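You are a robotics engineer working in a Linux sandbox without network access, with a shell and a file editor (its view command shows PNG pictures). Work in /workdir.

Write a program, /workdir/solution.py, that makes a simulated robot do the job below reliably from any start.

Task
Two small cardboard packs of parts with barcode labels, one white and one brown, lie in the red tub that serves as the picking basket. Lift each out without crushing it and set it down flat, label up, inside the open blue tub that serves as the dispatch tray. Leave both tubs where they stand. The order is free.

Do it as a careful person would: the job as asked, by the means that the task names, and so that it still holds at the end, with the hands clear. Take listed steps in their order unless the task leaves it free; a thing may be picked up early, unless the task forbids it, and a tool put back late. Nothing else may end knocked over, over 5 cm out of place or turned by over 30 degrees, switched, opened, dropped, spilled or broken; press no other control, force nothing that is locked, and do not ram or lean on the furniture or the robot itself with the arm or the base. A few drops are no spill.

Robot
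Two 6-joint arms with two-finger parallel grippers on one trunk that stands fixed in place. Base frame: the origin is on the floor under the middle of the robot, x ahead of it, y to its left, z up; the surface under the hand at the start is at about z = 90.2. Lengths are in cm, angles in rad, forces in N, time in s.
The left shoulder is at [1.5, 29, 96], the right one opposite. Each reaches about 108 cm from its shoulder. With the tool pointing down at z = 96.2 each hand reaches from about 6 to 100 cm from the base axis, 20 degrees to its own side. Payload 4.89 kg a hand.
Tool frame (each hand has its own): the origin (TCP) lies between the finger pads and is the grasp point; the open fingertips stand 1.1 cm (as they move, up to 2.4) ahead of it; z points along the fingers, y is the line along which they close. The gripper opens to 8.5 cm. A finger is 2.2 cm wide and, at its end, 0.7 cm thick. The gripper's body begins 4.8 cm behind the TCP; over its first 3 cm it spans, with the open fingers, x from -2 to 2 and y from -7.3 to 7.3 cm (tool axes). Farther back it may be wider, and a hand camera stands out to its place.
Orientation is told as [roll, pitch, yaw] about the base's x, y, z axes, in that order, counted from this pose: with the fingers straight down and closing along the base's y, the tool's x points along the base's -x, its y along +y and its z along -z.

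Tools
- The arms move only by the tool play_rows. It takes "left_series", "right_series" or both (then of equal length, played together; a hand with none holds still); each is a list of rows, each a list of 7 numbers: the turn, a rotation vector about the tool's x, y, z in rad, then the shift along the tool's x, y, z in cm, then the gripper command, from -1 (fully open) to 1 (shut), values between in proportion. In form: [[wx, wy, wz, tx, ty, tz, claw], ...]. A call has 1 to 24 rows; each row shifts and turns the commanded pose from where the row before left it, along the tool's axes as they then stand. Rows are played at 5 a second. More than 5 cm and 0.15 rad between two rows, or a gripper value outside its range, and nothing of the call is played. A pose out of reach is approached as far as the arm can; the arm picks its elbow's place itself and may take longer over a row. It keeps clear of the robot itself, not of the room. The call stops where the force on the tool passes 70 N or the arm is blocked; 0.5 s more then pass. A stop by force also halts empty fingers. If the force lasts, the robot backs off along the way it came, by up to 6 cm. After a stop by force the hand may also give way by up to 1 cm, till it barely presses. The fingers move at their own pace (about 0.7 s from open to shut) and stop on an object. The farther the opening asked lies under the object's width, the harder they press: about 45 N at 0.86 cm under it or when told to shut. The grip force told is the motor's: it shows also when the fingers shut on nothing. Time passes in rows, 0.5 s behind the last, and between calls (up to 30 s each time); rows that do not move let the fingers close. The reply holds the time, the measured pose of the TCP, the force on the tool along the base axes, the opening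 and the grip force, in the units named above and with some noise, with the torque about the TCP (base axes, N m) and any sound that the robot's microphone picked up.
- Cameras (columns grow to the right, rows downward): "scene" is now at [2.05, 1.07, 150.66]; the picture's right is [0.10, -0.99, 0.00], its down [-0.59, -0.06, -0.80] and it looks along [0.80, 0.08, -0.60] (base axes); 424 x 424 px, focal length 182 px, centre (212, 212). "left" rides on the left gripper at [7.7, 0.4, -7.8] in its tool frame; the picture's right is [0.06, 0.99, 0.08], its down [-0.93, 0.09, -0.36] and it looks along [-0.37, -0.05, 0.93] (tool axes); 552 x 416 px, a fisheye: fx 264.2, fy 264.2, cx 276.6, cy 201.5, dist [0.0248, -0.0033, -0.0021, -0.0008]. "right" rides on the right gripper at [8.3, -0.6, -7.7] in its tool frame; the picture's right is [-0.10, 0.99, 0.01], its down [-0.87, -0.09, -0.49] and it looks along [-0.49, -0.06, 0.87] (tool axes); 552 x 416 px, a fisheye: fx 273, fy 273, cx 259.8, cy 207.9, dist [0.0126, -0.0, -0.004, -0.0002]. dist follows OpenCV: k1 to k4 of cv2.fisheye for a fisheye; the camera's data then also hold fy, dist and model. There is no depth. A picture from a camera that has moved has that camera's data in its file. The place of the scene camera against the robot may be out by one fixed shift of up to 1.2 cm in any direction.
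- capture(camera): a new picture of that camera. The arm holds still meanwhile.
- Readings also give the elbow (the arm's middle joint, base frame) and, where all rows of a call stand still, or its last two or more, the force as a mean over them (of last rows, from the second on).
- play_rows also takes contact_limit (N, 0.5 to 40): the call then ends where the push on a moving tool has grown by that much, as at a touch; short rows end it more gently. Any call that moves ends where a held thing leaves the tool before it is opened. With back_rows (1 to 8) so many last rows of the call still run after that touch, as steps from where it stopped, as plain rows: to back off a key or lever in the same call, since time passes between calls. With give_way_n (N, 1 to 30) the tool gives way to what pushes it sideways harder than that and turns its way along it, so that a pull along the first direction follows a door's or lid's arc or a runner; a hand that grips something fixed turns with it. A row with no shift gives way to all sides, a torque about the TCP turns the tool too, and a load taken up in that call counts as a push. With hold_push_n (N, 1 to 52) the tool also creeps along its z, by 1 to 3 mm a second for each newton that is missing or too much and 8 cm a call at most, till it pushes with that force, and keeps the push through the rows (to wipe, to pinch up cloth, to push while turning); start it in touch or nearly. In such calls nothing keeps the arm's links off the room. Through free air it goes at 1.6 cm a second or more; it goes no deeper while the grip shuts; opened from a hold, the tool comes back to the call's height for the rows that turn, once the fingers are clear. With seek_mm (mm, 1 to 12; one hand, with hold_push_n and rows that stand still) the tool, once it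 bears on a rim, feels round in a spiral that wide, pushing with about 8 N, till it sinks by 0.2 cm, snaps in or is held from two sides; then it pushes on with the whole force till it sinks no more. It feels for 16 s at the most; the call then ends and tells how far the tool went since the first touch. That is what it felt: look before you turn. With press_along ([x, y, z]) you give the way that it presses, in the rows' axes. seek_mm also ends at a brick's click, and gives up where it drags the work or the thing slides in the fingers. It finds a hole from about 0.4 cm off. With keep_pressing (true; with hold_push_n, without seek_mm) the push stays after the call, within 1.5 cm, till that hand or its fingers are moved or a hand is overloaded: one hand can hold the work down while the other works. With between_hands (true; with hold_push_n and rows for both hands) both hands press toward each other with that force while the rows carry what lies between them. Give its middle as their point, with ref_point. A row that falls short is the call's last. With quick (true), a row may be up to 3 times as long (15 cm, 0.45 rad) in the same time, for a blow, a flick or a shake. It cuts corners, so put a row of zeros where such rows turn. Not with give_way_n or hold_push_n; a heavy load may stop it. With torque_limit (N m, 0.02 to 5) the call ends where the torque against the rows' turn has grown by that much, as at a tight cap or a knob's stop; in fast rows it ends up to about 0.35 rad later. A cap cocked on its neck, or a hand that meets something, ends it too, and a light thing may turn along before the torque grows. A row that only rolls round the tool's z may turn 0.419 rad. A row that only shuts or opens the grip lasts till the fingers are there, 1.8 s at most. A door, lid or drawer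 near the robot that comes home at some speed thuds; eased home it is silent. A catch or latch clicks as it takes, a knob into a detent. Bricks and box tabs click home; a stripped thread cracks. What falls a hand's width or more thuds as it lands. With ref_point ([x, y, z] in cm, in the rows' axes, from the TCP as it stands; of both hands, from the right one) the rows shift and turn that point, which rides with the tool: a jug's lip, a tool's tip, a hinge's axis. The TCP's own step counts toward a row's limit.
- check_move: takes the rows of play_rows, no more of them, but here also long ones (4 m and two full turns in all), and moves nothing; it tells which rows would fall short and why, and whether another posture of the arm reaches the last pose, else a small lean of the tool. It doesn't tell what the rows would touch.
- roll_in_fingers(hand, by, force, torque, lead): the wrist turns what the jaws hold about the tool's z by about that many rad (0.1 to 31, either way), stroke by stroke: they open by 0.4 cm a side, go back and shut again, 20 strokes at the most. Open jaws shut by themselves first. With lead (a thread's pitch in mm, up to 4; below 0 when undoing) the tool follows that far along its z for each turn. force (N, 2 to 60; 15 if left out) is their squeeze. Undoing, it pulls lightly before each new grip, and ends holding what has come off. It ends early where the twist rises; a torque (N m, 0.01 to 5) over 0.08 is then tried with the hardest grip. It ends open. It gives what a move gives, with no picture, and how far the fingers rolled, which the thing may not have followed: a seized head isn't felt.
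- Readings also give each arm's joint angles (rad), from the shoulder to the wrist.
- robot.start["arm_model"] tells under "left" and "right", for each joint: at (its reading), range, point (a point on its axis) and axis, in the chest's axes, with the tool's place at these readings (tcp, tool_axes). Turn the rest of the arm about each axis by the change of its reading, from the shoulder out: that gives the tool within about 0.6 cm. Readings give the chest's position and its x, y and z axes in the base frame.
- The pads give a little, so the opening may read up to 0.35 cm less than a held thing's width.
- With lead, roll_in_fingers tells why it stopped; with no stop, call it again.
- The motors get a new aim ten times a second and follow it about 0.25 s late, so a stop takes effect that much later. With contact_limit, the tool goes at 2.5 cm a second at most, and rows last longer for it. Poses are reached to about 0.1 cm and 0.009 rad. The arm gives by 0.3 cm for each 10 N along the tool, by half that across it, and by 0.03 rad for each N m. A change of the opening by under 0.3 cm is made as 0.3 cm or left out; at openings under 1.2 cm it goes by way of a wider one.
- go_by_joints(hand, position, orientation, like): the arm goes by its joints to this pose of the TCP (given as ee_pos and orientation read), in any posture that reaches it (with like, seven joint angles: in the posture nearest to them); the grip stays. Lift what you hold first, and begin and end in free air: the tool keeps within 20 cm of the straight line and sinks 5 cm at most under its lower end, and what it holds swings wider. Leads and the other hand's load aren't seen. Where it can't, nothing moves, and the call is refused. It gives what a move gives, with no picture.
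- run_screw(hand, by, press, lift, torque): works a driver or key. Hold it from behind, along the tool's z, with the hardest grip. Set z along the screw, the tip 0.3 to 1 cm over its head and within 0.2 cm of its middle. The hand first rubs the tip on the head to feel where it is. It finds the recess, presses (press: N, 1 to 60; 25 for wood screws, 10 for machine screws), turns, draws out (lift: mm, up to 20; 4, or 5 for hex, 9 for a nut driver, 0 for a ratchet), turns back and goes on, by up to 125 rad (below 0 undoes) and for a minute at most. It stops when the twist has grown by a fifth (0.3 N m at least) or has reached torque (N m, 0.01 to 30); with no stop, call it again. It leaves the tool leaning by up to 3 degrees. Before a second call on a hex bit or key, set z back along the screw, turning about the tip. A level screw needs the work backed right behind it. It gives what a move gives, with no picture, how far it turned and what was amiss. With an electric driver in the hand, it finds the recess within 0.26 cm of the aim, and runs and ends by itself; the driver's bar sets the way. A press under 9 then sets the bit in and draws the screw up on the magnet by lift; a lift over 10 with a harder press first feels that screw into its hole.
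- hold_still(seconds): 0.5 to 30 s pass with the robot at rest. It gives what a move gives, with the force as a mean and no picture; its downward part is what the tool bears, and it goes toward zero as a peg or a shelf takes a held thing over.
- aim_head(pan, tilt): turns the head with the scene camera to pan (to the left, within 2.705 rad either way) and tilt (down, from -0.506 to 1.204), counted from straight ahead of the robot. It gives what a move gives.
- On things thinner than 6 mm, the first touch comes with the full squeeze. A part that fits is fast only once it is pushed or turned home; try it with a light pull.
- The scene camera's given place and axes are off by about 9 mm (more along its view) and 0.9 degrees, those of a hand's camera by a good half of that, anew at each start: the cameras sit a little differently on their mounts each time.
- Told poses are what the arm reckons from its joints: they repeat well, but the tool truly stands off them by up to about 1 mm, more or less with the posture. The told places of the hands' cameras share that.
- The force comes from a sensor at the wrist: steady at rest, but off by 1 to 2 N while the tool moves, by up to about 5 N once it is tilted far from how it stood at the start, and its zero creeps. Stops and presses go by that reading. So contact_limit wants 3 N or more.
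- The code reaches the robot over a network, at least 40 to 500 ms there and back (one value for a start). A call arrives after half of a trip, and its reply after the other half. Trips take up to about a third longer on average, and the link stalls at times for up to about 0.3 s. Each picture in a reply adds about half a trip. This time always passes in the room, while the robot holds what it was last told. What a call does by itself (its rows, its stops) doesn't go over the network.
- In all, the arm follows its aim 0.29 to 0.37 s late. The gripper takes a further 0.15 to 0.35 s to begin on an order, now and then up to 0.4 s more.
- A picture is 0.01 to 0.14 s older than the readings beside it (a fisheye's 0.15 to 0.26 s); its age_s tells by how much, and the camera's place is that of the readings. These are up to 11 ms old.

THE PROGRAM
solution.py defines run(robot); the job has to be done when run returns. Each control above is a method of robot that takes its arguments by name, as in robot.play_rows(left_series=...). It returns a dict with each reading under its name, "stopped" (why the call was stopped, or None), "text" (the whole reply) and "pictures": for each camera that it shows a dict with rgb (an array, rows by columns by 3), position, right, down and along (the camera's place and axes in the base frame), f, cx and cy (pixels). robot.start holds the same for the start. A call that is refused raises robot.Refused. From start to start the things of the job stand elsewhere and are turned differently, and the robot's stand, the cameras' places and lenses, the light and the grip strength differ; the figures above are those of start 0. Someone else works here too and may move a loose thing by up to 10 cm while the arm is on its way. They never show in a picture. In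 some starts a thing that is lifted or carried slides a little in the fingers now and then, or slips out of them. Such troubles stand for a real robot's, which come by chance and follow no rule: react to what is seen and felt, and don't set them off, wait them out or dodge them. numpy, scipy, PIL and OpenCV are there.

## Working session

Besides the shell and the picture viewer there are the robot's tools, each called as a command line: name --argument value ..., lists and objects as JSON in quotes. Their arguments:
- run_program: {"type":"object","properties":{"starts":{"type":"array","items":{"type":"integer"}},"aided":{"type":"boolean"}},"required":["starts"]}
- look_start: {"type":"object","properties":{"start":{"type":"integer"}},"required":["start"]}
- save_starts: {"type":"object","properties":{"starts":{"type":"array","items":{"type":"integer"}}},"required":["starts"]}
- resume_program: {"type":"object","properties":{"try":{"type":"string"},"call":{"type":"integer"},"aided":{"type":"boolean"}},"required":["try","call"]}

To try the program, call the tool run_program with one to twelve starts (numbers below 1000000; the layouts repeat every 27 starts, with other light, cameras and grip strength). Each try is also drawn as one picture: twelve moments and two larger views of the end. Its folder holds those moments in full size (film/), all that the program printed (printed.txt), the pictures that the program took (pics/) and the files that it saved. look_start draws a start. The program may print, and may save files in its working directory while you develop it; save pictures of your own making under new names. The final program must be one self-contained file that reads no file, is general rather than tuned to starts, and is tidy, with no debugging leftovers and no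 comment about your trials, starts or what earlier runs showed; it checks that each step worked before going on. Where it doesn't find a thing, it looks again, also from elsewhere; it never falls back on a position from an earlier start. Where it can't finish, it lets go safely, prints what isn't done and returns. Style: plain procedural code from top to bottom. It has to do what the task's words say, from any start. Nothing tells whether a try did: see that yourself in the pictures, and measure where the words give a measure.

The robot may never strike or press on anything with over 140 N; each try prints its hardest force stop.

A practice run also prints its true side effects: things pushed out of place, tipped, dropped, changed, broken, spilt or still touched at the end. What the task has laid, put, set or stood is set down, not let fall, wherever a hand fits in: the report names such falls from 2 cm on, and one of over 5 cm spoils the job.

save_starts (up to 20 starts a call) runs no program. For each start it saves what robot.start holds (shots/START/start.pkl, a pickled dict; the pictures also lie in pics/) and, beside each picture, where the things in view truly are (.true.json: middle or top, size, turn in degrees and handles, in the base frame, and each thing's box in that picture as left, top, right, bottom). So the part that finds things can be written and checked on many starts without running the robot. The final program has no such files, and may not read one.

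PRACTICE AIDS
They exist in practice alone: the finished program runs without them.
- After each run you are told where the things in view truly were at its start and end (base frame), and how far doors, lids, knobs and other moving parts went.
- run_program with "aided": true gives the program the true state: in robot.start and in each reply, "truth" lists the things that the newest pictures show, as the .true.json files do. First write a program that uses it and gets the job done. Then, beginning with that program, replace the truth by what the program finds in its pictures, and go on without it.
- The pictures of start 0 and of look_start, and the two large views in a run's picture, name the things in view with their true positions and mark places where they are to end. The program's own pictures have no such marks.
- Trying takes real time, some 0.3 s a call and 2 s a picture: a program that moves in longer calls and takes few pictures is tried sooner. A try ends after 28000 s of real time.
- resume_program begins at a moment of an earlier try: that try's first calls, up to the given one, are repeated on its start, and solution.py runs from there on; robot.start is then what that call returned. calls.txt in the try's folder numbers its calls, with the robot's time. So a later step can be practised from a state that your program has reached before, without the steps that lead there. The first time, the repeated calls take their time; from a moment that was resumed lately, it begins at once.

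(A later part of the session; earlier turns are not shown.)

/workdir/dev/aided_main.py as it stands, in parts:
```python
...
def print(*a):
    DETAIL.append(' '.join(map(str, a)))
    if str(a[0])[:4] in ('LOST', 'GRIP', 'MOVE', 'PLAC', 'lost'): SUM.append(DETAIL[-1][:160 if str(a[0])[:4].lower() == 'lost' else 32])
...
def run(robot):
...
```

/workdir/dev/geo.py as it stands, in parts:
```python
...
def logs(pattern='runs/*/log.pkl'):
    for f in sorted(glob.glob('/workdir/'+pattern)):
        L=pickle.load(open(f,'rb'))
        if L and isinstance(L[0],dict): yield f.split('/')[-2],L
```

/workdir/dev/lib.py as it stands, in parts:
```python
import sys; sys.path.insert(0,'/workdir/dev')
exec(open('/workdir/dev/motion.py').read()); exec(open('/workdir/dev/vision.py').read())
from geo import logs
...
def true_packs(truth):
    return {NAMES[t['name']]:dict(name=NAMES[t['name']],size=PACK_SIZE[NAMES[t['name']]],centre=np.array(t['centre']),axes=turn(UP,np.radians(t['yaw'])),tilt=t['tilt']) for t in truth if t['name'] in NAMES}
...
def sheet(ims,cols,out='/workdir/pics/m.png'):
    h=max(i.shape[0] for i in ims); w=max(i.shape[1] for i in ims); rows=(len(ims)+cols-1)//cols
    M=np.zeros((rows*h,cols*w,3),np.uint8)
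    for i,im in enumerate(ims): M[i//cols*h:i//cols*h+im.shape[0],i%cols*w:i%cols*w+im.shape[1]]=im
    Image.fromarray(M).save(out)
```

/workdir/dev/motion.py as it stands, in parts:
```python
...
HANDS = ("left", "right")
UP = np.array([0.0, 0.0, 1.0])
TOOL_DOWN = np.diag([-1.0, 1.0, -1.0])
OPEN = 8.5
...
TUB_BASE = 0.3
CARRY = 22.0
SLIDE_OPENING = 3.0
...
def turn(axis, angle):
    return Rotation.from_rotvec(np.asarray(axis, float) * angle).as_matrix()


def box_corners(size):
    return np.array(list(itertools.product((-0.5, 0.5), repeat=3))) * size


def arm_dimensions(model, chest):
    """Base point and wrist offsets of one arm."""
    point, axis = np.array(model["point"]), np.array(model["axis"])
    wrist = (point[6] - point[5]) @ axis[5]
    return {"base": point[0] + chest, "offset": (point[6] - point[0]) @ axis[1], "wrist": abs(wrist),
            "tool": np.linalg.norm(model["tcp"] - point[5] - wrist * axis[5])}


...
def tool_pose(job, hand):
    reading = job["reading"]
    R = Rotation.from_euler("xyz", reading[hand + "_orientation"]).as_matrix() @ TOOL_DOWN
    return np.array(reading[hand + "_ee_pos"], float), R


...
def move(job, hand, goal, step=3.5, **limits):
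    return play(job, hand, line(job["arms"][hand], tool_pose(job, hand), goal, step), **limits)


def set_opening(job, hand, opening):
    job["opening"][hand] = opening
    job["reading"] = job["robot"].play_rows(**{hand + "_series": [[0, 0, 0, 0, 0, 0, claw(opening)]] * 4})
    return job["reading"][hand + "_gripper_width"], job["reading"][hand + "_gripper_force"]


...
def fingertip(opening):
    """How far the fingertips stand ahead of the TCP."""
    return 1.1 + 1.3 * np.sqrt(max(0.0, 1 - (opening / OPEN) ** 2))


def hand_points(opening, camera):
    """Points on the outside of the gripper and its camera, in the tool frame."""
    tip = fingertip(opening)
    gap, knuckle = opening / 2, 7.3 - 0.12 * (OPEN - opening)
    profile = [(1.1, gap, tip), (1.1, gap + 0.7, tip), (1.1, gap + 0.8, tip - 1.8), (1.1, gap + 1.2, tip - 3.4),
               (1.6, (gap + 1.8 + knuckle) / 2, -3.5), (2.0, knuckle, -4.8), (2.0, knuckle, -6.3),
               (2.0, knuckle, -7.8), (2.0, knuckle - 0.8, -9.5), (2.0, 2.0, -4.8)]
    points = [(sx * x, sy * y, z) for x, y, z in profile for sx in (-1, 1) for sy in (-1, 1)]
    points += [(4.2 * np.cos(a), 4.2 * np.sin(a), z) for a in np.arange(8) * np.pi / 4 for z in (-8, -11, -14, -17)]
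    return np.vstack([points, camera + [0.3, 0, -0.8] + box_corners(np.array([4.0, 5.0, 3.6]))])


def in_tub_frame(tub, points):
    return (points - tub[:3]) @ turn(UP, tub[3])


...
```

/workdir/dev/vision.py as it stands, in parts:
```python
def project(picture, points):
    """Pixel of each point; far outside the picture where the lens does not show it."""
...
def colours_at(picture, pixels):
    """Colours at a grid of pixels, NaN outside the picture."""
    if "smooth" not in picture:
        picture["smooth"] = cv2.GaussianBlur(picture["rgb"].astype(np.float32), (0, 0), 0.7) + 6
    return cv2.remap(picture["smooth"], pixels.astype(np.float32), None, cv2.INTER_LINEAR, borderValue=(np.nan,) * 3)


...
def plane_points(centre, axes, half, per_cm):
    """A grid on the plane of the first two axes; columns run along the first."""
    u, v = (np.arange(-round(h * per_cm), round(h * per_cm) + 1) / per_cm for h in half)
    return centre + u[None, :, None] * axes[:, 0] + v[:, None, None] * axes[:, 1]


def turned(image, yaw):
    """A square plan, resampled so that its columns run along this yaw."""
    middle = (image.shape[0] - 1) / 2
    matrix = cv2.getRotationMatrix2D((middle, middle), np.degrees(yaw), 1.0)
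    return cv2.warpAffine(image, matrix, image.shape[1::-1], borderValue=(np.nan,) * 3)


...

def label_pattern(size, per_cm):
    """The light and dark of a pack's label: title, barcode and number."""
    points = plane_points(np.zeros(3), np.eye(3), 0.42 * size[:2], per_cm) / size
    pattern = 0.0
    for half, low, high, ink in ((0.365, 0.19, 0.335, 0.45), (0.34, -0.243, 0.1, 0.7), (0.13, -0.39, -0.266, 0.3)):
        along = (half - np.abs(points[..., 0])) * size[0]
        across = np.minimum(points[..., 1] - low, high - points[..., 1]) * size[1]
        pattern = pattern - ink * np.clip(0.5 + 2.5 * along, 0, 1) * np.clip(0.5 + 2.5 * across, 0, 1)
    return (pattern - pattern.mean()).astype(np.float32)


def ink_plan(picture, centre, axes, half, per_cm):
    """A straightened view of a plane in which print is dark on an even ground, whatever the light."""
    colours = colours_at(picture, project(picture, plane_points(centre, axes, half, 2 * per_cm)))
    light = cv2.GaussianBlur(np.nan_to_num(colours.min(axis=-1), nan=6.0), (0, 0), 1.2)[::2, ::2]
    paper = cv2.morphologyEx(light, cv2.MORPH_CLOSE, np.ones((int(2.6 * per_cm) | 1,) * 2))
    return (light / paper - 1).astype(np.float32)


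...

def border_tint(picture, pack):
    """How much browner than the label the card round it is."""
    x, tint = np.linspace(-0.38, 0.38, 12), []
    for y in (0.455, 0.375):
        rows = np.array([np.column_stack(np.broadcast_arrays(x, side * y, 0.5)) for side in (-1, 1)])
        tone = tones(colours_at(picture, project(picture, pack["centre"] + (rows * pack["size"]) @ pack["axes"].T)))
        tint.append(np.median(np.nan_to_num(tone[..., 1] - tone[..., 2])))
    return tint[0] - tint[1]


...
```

View /workdir/pics/m.png

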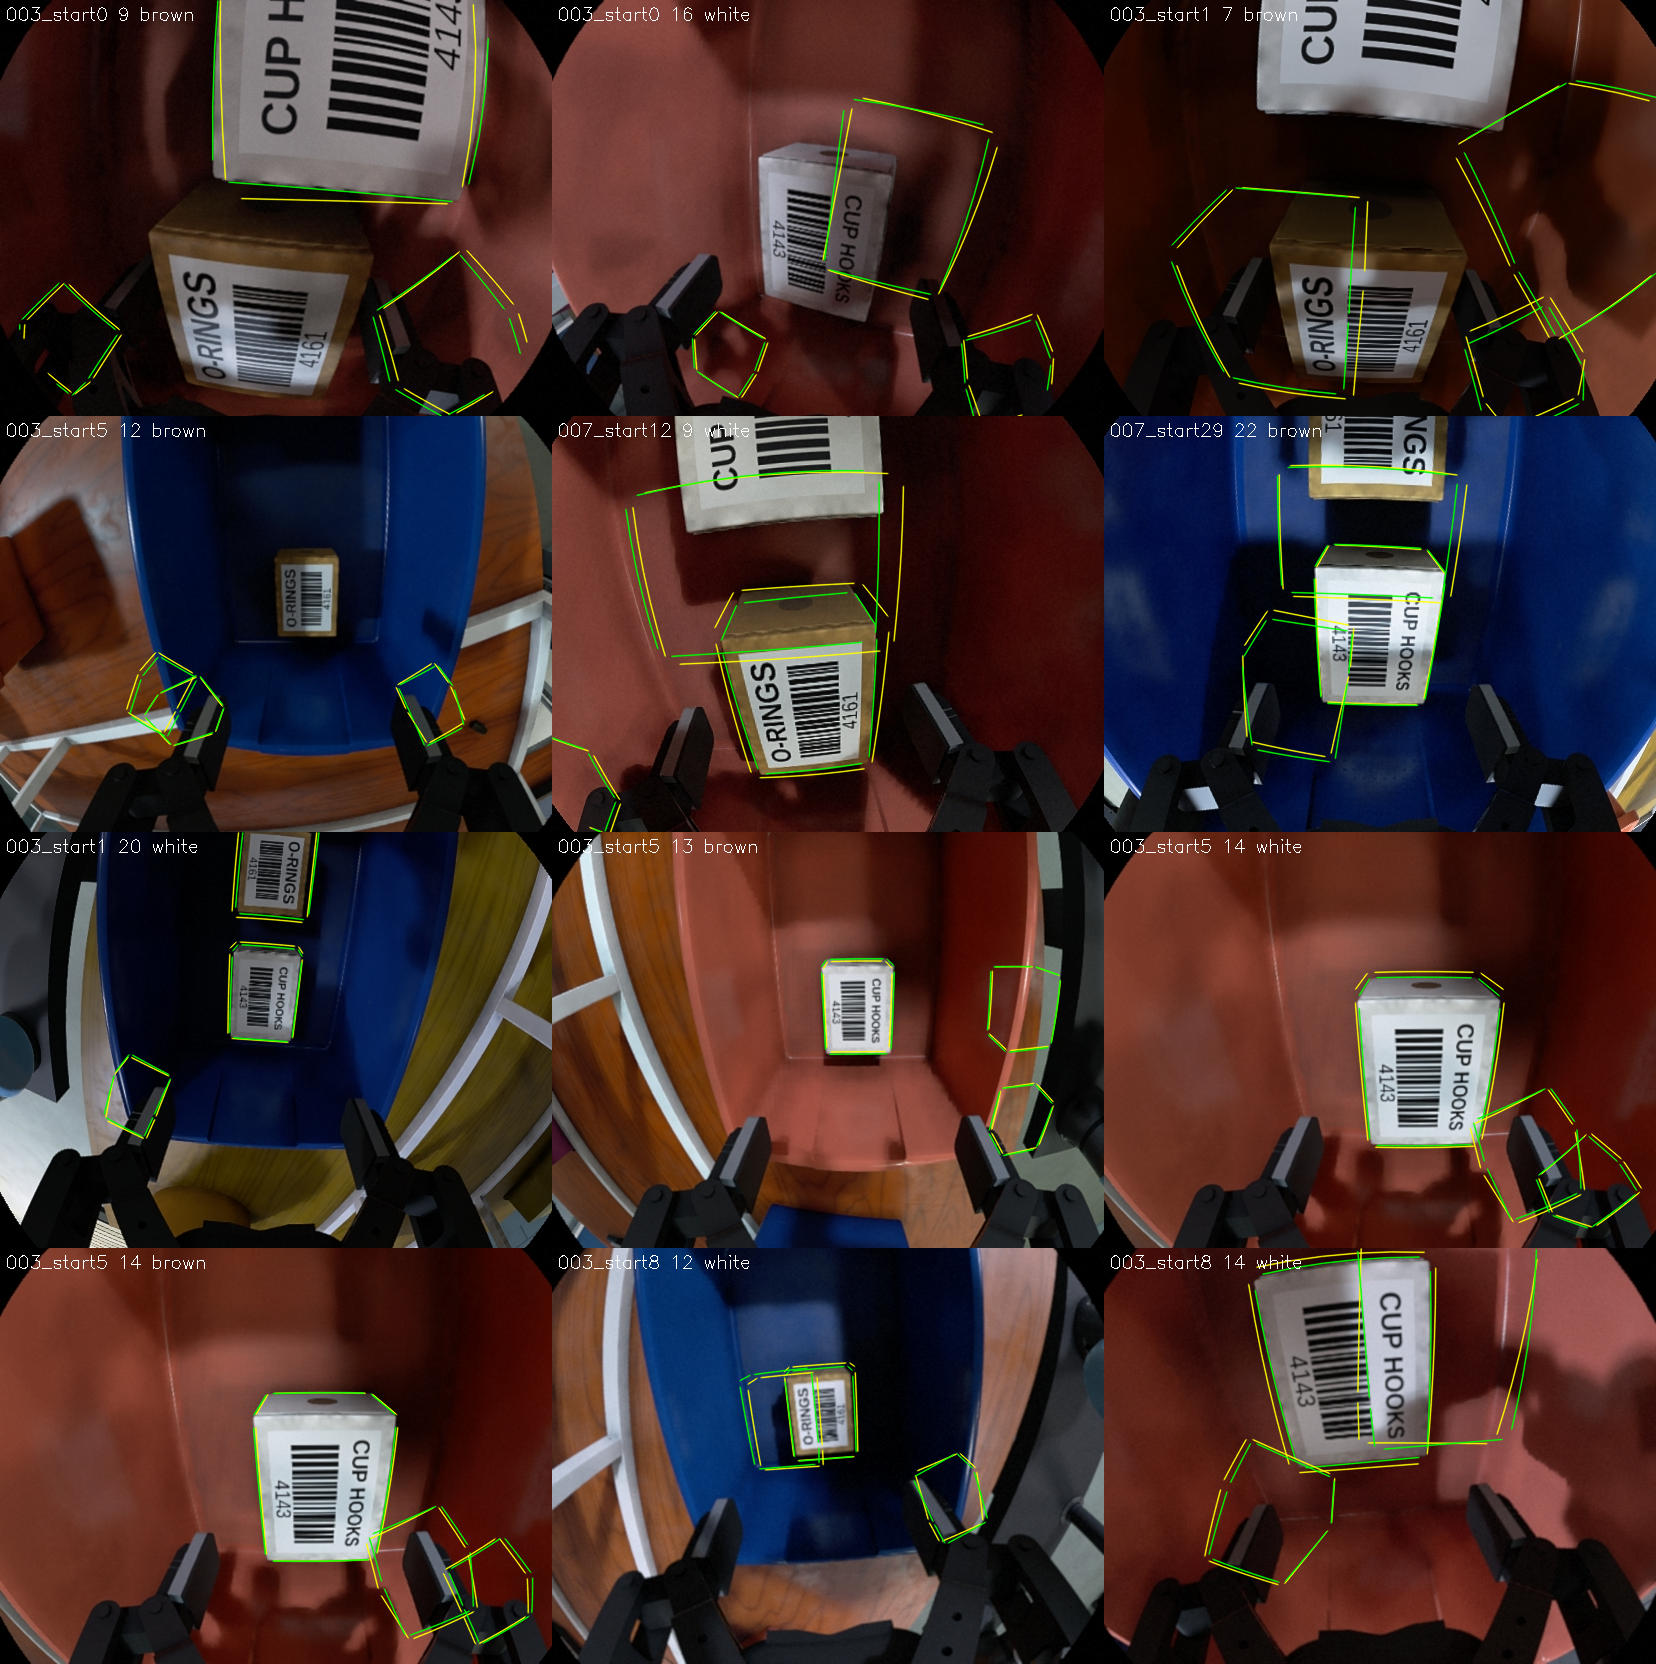

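```bash
cd /workdir/dev && python3 - <<'EOF'
s=open('vision.py').read()
a=s.index('def ink_plan'); b=s.index('def border_tint')
s=s[:a]+'''def print_plan(picture, centre, axes, half):
    """A straightened view of a plane, whatever the light: how dark the print is, and which way its stripes run."""
    colours = colours_at(picture, project(picture, plane_points(centre, axes, half, 2 * LABEL_PER_CM)))
    light = np.nan_to_num(colours.min(axis=-1), nan=6.0)
    soft = cv2.GaussianBlur(light, (0, 0), 1.2)
    ink = soft / cv2.morphologyEx(soft, cv2.MORPH_CLOSE, np.ones((int(5.2 * LABEL_PER_CM) | 1,) * 2)) - 1
    down, across = np.gradient(np.log(light + 10))
    stripes = cv2.blur(np.dstack([across ** 2 - down ** 2, 2 * across * down, across ** 2 + down ** 2]), (5, 5))
    return np.dstack([ink, stripes[..., :2] / (stripes[..., 2:] + 0.03 ** 2)])[::2, ::2].astype(np.float32)


def label_scores(plan, size, yaw):
    """How well a label that runs along the columns matches at each place of a plan turned by this yaw (up to 1)."""
    plan, pattern = np.nan_to_num(plan), label_pattern(size)
    ink, window = cv2.blur(plan[..., 0], (3, 1)), pattern.shape[::-1]
    spread = cv2.blur(ink ** 2, window) - cv2.blur(ink, window) ** 2
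    layout = cv2.filter2D(ink, -1, pattern) / pattern.size / pattern.std() / np.sqrt(spread + 0.08 ** 2)
    barcode = (pattern < 0.9 * pattern.min()).astype(np.float32)
    stripes = cv2.filter2D(plan[..., 1] * np.cos(2 * yaw) + plan[..., 2] * np.sin(2 * yaw), -1, barcode / barcode.sum())
    return layout.clip(0) * np.sqrt(stripes.clip(0))


def search_labels(picture, size, centre, half):
    """Likely poses of a pack that lies label up with its middle near this centre, the best first."""
    plan = print_plan(picture, centre + UP * size[2] / 2, np.eye(3), (half, half))
    peaks, poses = [], []
    for yaw in np.arange(72) * np.pi / 36:
        scores = label_scores(turned(plan, yaw), size, yaw)
        for _ in range(2):
            _, score, _, place = cv2.minMaxLoc(scores)
            cv2.circle(scores, place, 4 * LABEL_PER_CM, 0.0, -1)
            peaks.append((score, centre + turn(UP, yaw)[:, :2] @ (np.array(place) / LABEL_PER_CM - half), turn(UP, yaw)))
    for score, middle, axes in sorted(peaks, key=lambda peak: -peak[0]):
        if score > 0.2 and all(np.linalg.norm(middle - other) > 3 for other, _ in poses):
            poses.append((middle, axes))
    return poses[:4]


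def label_match(picture, pack):
    """How well the label shows on the pack's top (up to 1)."""
    size, axes = pack["size"], pack["axes"]
    scores = label_scores(print_plan(picture, pack["centre"] + axes[:, 2] * size[2] / 2, axes, (6, 6)), size, 0.0)
    middle = len(scores) // 2
    return scores[middle - 1:middle + 2, middle - 1:middle + 2].max()


'''+s[b:]
s=s.replace("def label_pattern(size, per_cm):","def label_pattern(size):").replace("0.42 * size[:2], per_cm)","0.42 * size[:2], LABEL_PER_CM)")
open('vision.py','w').write(s)
m=open('motion.py').read()
m=m.replace("CARRY = 22.0","LABEL_PER_CM = 5\nCARRY = 22.0")
open('motion.py','w').write(m)
EOF
time python3 t_pack.py
```

```text
MISS 003_start3 21 tub blue brown
MISS 007_start29 22 lost brown
0.34592294692993164
white same tub red 25 sup [0.8  0.84 0.97 0.99 0.99] lab [0.35 0.55 0.65 0.74 0.76] tint [0.03 0.03 0.04 0.13 0.17] ang [0.34 1.05 1.08]
white same tub blue 15 sup [0.79 0.81 0.96 0.99 0.99] lab [0.4  0.45 0.57 0.71 0.71] tint [-0.    0.    0.02  0.04  0.04] ang [0.49 1.05 1.76]
white same hover 45 sup [0.72 0.78 0.92 1.   1.  ] lab [0.51 0.57 0.76 0.81 0.82] tint [0.   0.01 0.03 0.06 0.07] ang [0.35 1.11 1.61]
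white same pre 31 sup [0.68 0.72 0.84 0.93 0.99] lab [0.28 0.34 0.73 0.84 0.84] tint [0.   0.   0.03 0.07 0.09] ang [0.27 1.19 1.52]
white same down 22 sup [0.71 0.72 0.91 0.97 0.97] lab [0.39 0.52 0.69 0.77 0.78] tint [-0.   -0.    0.05  0.08  0.1 ] ang [0.35 1.18 1.34]
white same after 20 sup [0.71 0.71 0.89 1.   1.  ] lab [0.53 0.57 0.71 0.79 0.81] tint [0.01 0.01 0.03 0.04 0.04] ang [0.5  1.06 1.21]
white other None 161 sup [0.47 0.67 0.76 0.92 0.99] lab [0.27 0.41 0.6  0.77 0.83] tint [-0.47  0.38  0.56  0.9   1.38] ang [0.42 1.16 5.  ]
white none None 676 sup [0.06 0.14 0.28 0.51 0.95] lab [0.   0.03 0.18 0.31 0.86] tint [-0.85 -0.17  0.    0.36  1.5 ] ang [ 85.95 159.41 179.94]
brown same tub red 24 sup [0.81 0.82 0.95 0.99 0.99] lab [0.24 0.47 0.58 0.67 0.69] tint [0.39 0.45 0.56 0.63 0.79] ang [0.44 1.13 1.41]
brown same tub blue 16 sup [0.79 0.79 0.87 0.97 0.97] lab [0.33 0.35 0.53 0.6  0.62] tint [0.3  0.36 0.46 0.55 0.6 ] ang [0.71 1.67 1.87]
brown same hover 48 sup [0.75 0.8  0.9  0.97 1.  ] lab [0.27 0.54 0.67 0.75 0.76] tint [0.49 0.52 0.62 0.72 0.86] ang [0.42 1.07 1.59]
brown same pre 28 sup [0.74 0.75 0.85 0.95 0.98] lab [0.45 0.48 0.72 0.8  0.82] tint [0.49 0.5  0.65 0.9  1.21] ang [0.37 1.05 1.19]
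brown same down 19 sup [0.73 0.79 0.9  0.96 0.98] lab [0.49 0.52 0.65 0.76 0.77] tint [0.44 0.51 0.88 1.24 1.36] ang [0.24 0.93 0.99]
brown same after 25 sup [0.8  0.82 0.91 0.98 0.99] lab [0.38 0.42 0.63 0.72 0.75] tint [0.46 0.51 0.58 0.73 0.76] ang [0.33 0.81 0.84]
brown other None 162 sup [0.59 0.7  0.89 0.99 1.  ] lab [0.3  0.41 0.7  0.8  0.84] tint [-0.01  0.    0.03  0.07  0.1 ] ang [0.35 1.12 1.92]
brown none None 705 sup [0.02 0.14 0.27 0.48 0.98] lab [0.   0.02 0.18 0.31 0.84] tint [-0.84 -0.19  0.    0.25  1.66] ang [ 87.25 159.62 179.92]
real	4m19.862s
user	4m17.647s
sys	0m0.990s
```

```bash
cd /workdir/dev && cat > t3.py <<'E'
from lib import *
rows=pickle.load(open('/tmp/rows.pkl','rb')); R=dict(logs('runs/00[37]*/log.pkl'))
ok=lambda x: x[5]>0.65 and x[6]>0.35 and (abs(x[7])<0.25 if x[3]=='white' else x[7]>0.25)
print('false accepts',[(x[:5],x[8].round(1).tolist()) for x in rows if ok(x) and x[4]!='same'])
print('false rejects',[(x[:4],np.round(x[5:8],2).tolist()) for x in rows if not ok(x) and x[4]=='same'])
for k in ['007_start7','007_start10','007_start28','003_start6','007_start13']:
    for x in rows:
        if x[0]==k and x[4]=='same' and ok(x):
            e=R[k][x[1]]; p,Rt=tool_pose({'reading':e['reading']},e['cam'])
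            c=true_packs(e['truth'])[x[3]]['centre']
            if e['cam']=='left' and np.linalg.norm((c-p)[:2])<8: print(k,x[1],f'{x[2]:8s}',x[3],Rt.T@x[8],round(x[9],1))
E
python3 t3.py
```

```text
false accepts [(('003_start3', 6, 'pre', 'white', 'none'), [0.4, -2.2, -0.8]), (('003_start5', 14, 'pre', 'white', 'none'), [3.2, 4.1, -0.5]), (('003_start8', 14, 'pre', 'white', 'none'), [2.4, -1.3, -0.6]), (('003_start9', 14, 'pre', 'brown', 'none'), [-2.4, -1.8, 0.7]), (('007_start29', 14, 'pre', 'white', 'none'), [-0.0, 3.6, -0.6]), (('007_start29', 24, 'tub blue', 'white', 'other'), [1.9, -0.6, -2.2])]
false rejects [(('003_start5', 16, 'tub blue', 'brown'), [0.83, 0.33, 0.51]), (('003_start8', 4, 'tub red', 'white'), [0.84, 0.35, 0.08]), (('003_start8', 4, 'tub red', 'brown'), [0.83, 0.24, 0.46]), (('003_start8', 5, 'hover', 'brown'), [0.8, 0.27, 0.49]), (('007_start12', 9, 'lost', 'white'), [0.68, 0.25, 0.0]), (('007_start12', 25, 'pre', 'white'), [0.76, 0.33, 0.0]), (('007_start13', 6, 'pre', 'white'), [0.68, 0.28, 0.0])]
007_start7 5 hover    white [-0.12  0.4   0.56] 1.2
007_start7 6 pre      white [-0.3   0.44  0.66] 1.5
007_start7 7 down     white [-0.32  0.44  0.56] 1.2
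007_start7 12 after    white [-0.18  0.43  0.07] 0.5
007_start7 13 hover    brown [-0.38  0.46  0.33] 0.5
007_start7 14 pre      brown [-0.26  0.43  0.58] 0.9
007_start7 15 down     brown [-0.31  0.4   0.55] 1.0
007_start7 20 after    brown [-0.1   0.52  0.01] -0.8
007_start7 21 tub blue white [-0.16  0.62 -0.41] 0.5
007_start7 21 tub blue brown [-0.05  0.38 -0.27] 1.0
007_start10 5 hover    brown [-0.21 -0.73 -0.08] 0.7
007_start10 6 pre      brown [-0.32 -0.69 -0.17] 0.6
007_start10 7 down     brown [-0.39 -0.72 -0.14] 0.4
007_start10 12 after    brown [-0.17 -0.76 -0.63] -0.1
007_start10 13 hover    white [-0.2  -0.78 -0.4 ] 1.6
007_start10 14 pre      white [-0.28 -0.75 -0.21] 0.7
007_start10 15 down     white [-0.39 -0.7  -0.13] 0.6
007_start10 20 after    white [-0.05 -0.73 -0.27] 1.1
007_start10 21 tub blue white [-0.13 -0.57 -0.92] 0.1
007_start10 21 tub blue brown [ 0.05 -0.93 -1.34] -0.8
007_start28 4 tub red  white [-0.16 -0.36 -0.6 ] -0.5
007_start28 4 tub red  brown [-0.4  -0.22  0.19] -0.7
007_start28 5 hover    brown [-0.29 -0.18  0.04] -0.1
007_start28 6 pre      brown [-0.3  -0.07  0.17] -0.1
007_start28 7 hover    white [-0.16 -0.01 -0.3 ] -0.4
007_start28 8 pre      white [-0.    0.01 -0.1 ] -0.3
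007_start28 9 down     white [-0.57 -0.01  0.03] -0.7
007_start28 14 after    white [-0.3   0.02 -0.12] 0.6
007_start28 15 hover    brown [-0.43 -0.04 -0.48] -0.3
007_start28 16 pre      brown [-0.34  0.01  0.28] 0.4
007_start28 17 down     brown [-0.26  0.05  0.14] 0.2
007_start28 22 after    brown [-0.31 -0.21  0.06] 0.4
003_start6 13 hover    white [ 0.04 -0.41 -0.53] 0.7
003_start6 14 pre      white [-0.08 -0.31 -0.52] 0.8
003_start6 15 down     white [-0.19 -0.27 -0.59] 0.8
003_start6 20 after    white [-0.21 -0.27 -0.21] 0.1
003_start6 21 tub blue white [-0.17 -0.61 -0.33] 0.6
003_start6 21 tub blue brown [-0.22 -0.4   0.01] -0.7
007_start13 4 tub red  white [ 0.11 -0.73 -0.94] -0.1
007_start13 4 tub red  brown [-0.   -0.63 -0.24] 0.1
007_start13 5 hover    brown [ 0.04 -0.6  -0.15] 0.1
007_start13 6 pre      brown [ 0.03 -0.49 -0.11] -0.8
007_start13 7 hover    white [-0.05 -0.57 -0.26] 0.2
007_start13 8 pre      white [ 0.06 -0.5  -0.25] -0.0
007_start13 9 down     white [ 0.01 -0.44 -0.25] 0.3
007_start13 14 after    white [ 0.14 -0.65 -0.55] -0.0
007_start13 16 hover    brown [-0.12 -0.64 -0.2 ] -0.8
007_start13 18 hover    brown [-0.01 -0.64 -0.29] -0.7
007_start13 20 hover    brown [-0.03 -0.58 -0.18] -0.8
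007_start13 22 hover    brown [-0.08 -0.68 -0.2 ] -0.4
007_start13 24 hover    brown [-0.03 -0.62 -0.19] -0.6
007_start13 26 hover    brown [-0.1  -0.65 -0.23] -0.9
007_start13 28 hover    brown [-0.07 -0.61 -0.22] -0.5
```

```bash
cd /workdir && python3 - <<'EOF'
m=open('dev/motion.py').read()
a=m.index('def hand_points'); b=m.index('def in_tub_frame')
m=m[:a]+'''def hand_points(opening, camera):
    """Points on the outside of the gripper and its camera, in the tool frame."""
    tip, gap, shut = fingertip(opening), opening / 2, 1 - opening / OPEN
    profile = [(1.1, gap, tip), (1.1, gap + 0.75, tip), (1.1, gap + 0.9, tip - 2.2), (1.4, gap + 1.4, tip - 3.6),
               (1.4, gap + 3.1, tip - 4.7), (1.4, gap + 3.1, tip - 5.8), (1.4, 6.9 - 0.6 * shut, -8.5 + 2.3 * shut),
               (2.0, 4.5, -9.0), (2.0, 2.0, -4.8)]
    points = [(sx * x, sy * y, z) for x, y, z in profile for sx in (-1, 1) for sy in (-1, 1)]
    points += [(4.2 * np.cos(a), 4.2 * np.sin(a), z) for a in np.arange(8) * np.pi / 4 for z in (-8, -11, -14, -17)]
    return np.vstack([points, camera + [0.3, 0, -0.8] + box_corners(np.array([4.0, 5.0, 3.6]))])


'''+m[b:]
open('dev/motion.py','w').write(m)
EOF
cat > dev/exp_hand.py <<'EOF'

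import pickle
def run(robot):
    st = robot.start
    job = {"robot": robot, "reading": st, "opening": {h: OPEN for h in HANDS}, "table": 90.2,
           "arms": {h: arm_dimensions(st["arm_model"][h], np.array(st["chest position"])) for h in HANDS}, "cameras": {}}
    for h in HANDS:
        p, R = tool_pose(job, h)
        job["cameras"][h] = R.T @ (st["pictures"][h]["position"] - p)
    out = []
    move(job, "right", (np.array([42.0, -40, 125.0]), TOOL_DOWN))
    robot.aim_head(pan=0.0, tilt=0.3)
    for yaw, w in ((np.pi, 8.5), (np.pi / 2, 8.5), (0, 8.5), (0, 6.5), (0, 3.0)):
        move(job, "left", (np.array([32.0, 0, 136.0]), turn(UP, yaw * 0.93) @ TOOL_DOWN))
        set_opening(job, "left", w); job["reading"] = robot.hold_still(seconds=1)
        out.append((robot.capture(camera="scene")["pictures"]["scene"], tool_pose(job, "left"), w, job["cameras"]["left"]))
    pickle.dump(out, open("hand.pkl", "wb"))
EOF
cat dev/motion.py dev/exp_hand.py > solution.py
```

```text
(no output)
```

run_program --starts '[0]' --aided true

```text
start 0: the program ran to its end; ended at 42 s after 24 calls; force stops 0; side effects: none; picture: runs/009_start0/film.png
truly, at the start (base frame, cm): o-rings box middle [56.0, -28.0, 93.0], turned 81.0 degrees; tub blue top [66.1, 22.9, 90.5], turned -28.0 degrees; cup hooks box middle [57.8, -16.1, 92.7], turned 81.0 degrees; storage tub middle [57.0, -21.5, 97.2], turned 81.0 degrees; storage tub middle [66.6, 22.6, 97.2], turned -28.0 degrees
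truly, at the end (base frame, cm): o-rings box middle [56.0, -28.0, 93.0], turned 81.0 degrees; tub blue top [66.1, 22.9, 90.5], turned -28.0 degrees; cup hooks box middle [57.8, -16.1, 92.7], turned 81.0 degrees; storage tub middle [57.0, -21.5, 97.2], turned 81.0 degrees; kraft paper roll middle [52.4, -73.6, 102.2], turned 116.0 degrees
```

```bash
cd /workdir/dev && cat > t4.py <<'E'
from lib import *
ims=[]
for pic,(p,R),w,cam in pickle.load(open('../runs/009_start0/hand.pkl','rb')):
    sc=3; im=cv2.resize((255*(pic['rgb']/255.)**0.5).astype(np.uint8),None,fx=sc,fy=sc,interpolation=cv2.INTER_CUBIC)
    q=project(pic,p+hand_points(w,cam)@R.T)
    for i,v in enumerate(q): cv2.circle(im,tuple(((v+0.5)*sc).astype(int)),2,(0,255,0) if i<len(q)-8 else (255,0,0),-1)
    c=((project(pic,p-7*R[:,2])+0.5)*sc).astype(int); ims.append(im[max(0,c[1]-270):c[1]+230,c[0]-260:c[0]+260])
sheet(ims,3)
E
python3 t4.py
```

```text
(no output)
```

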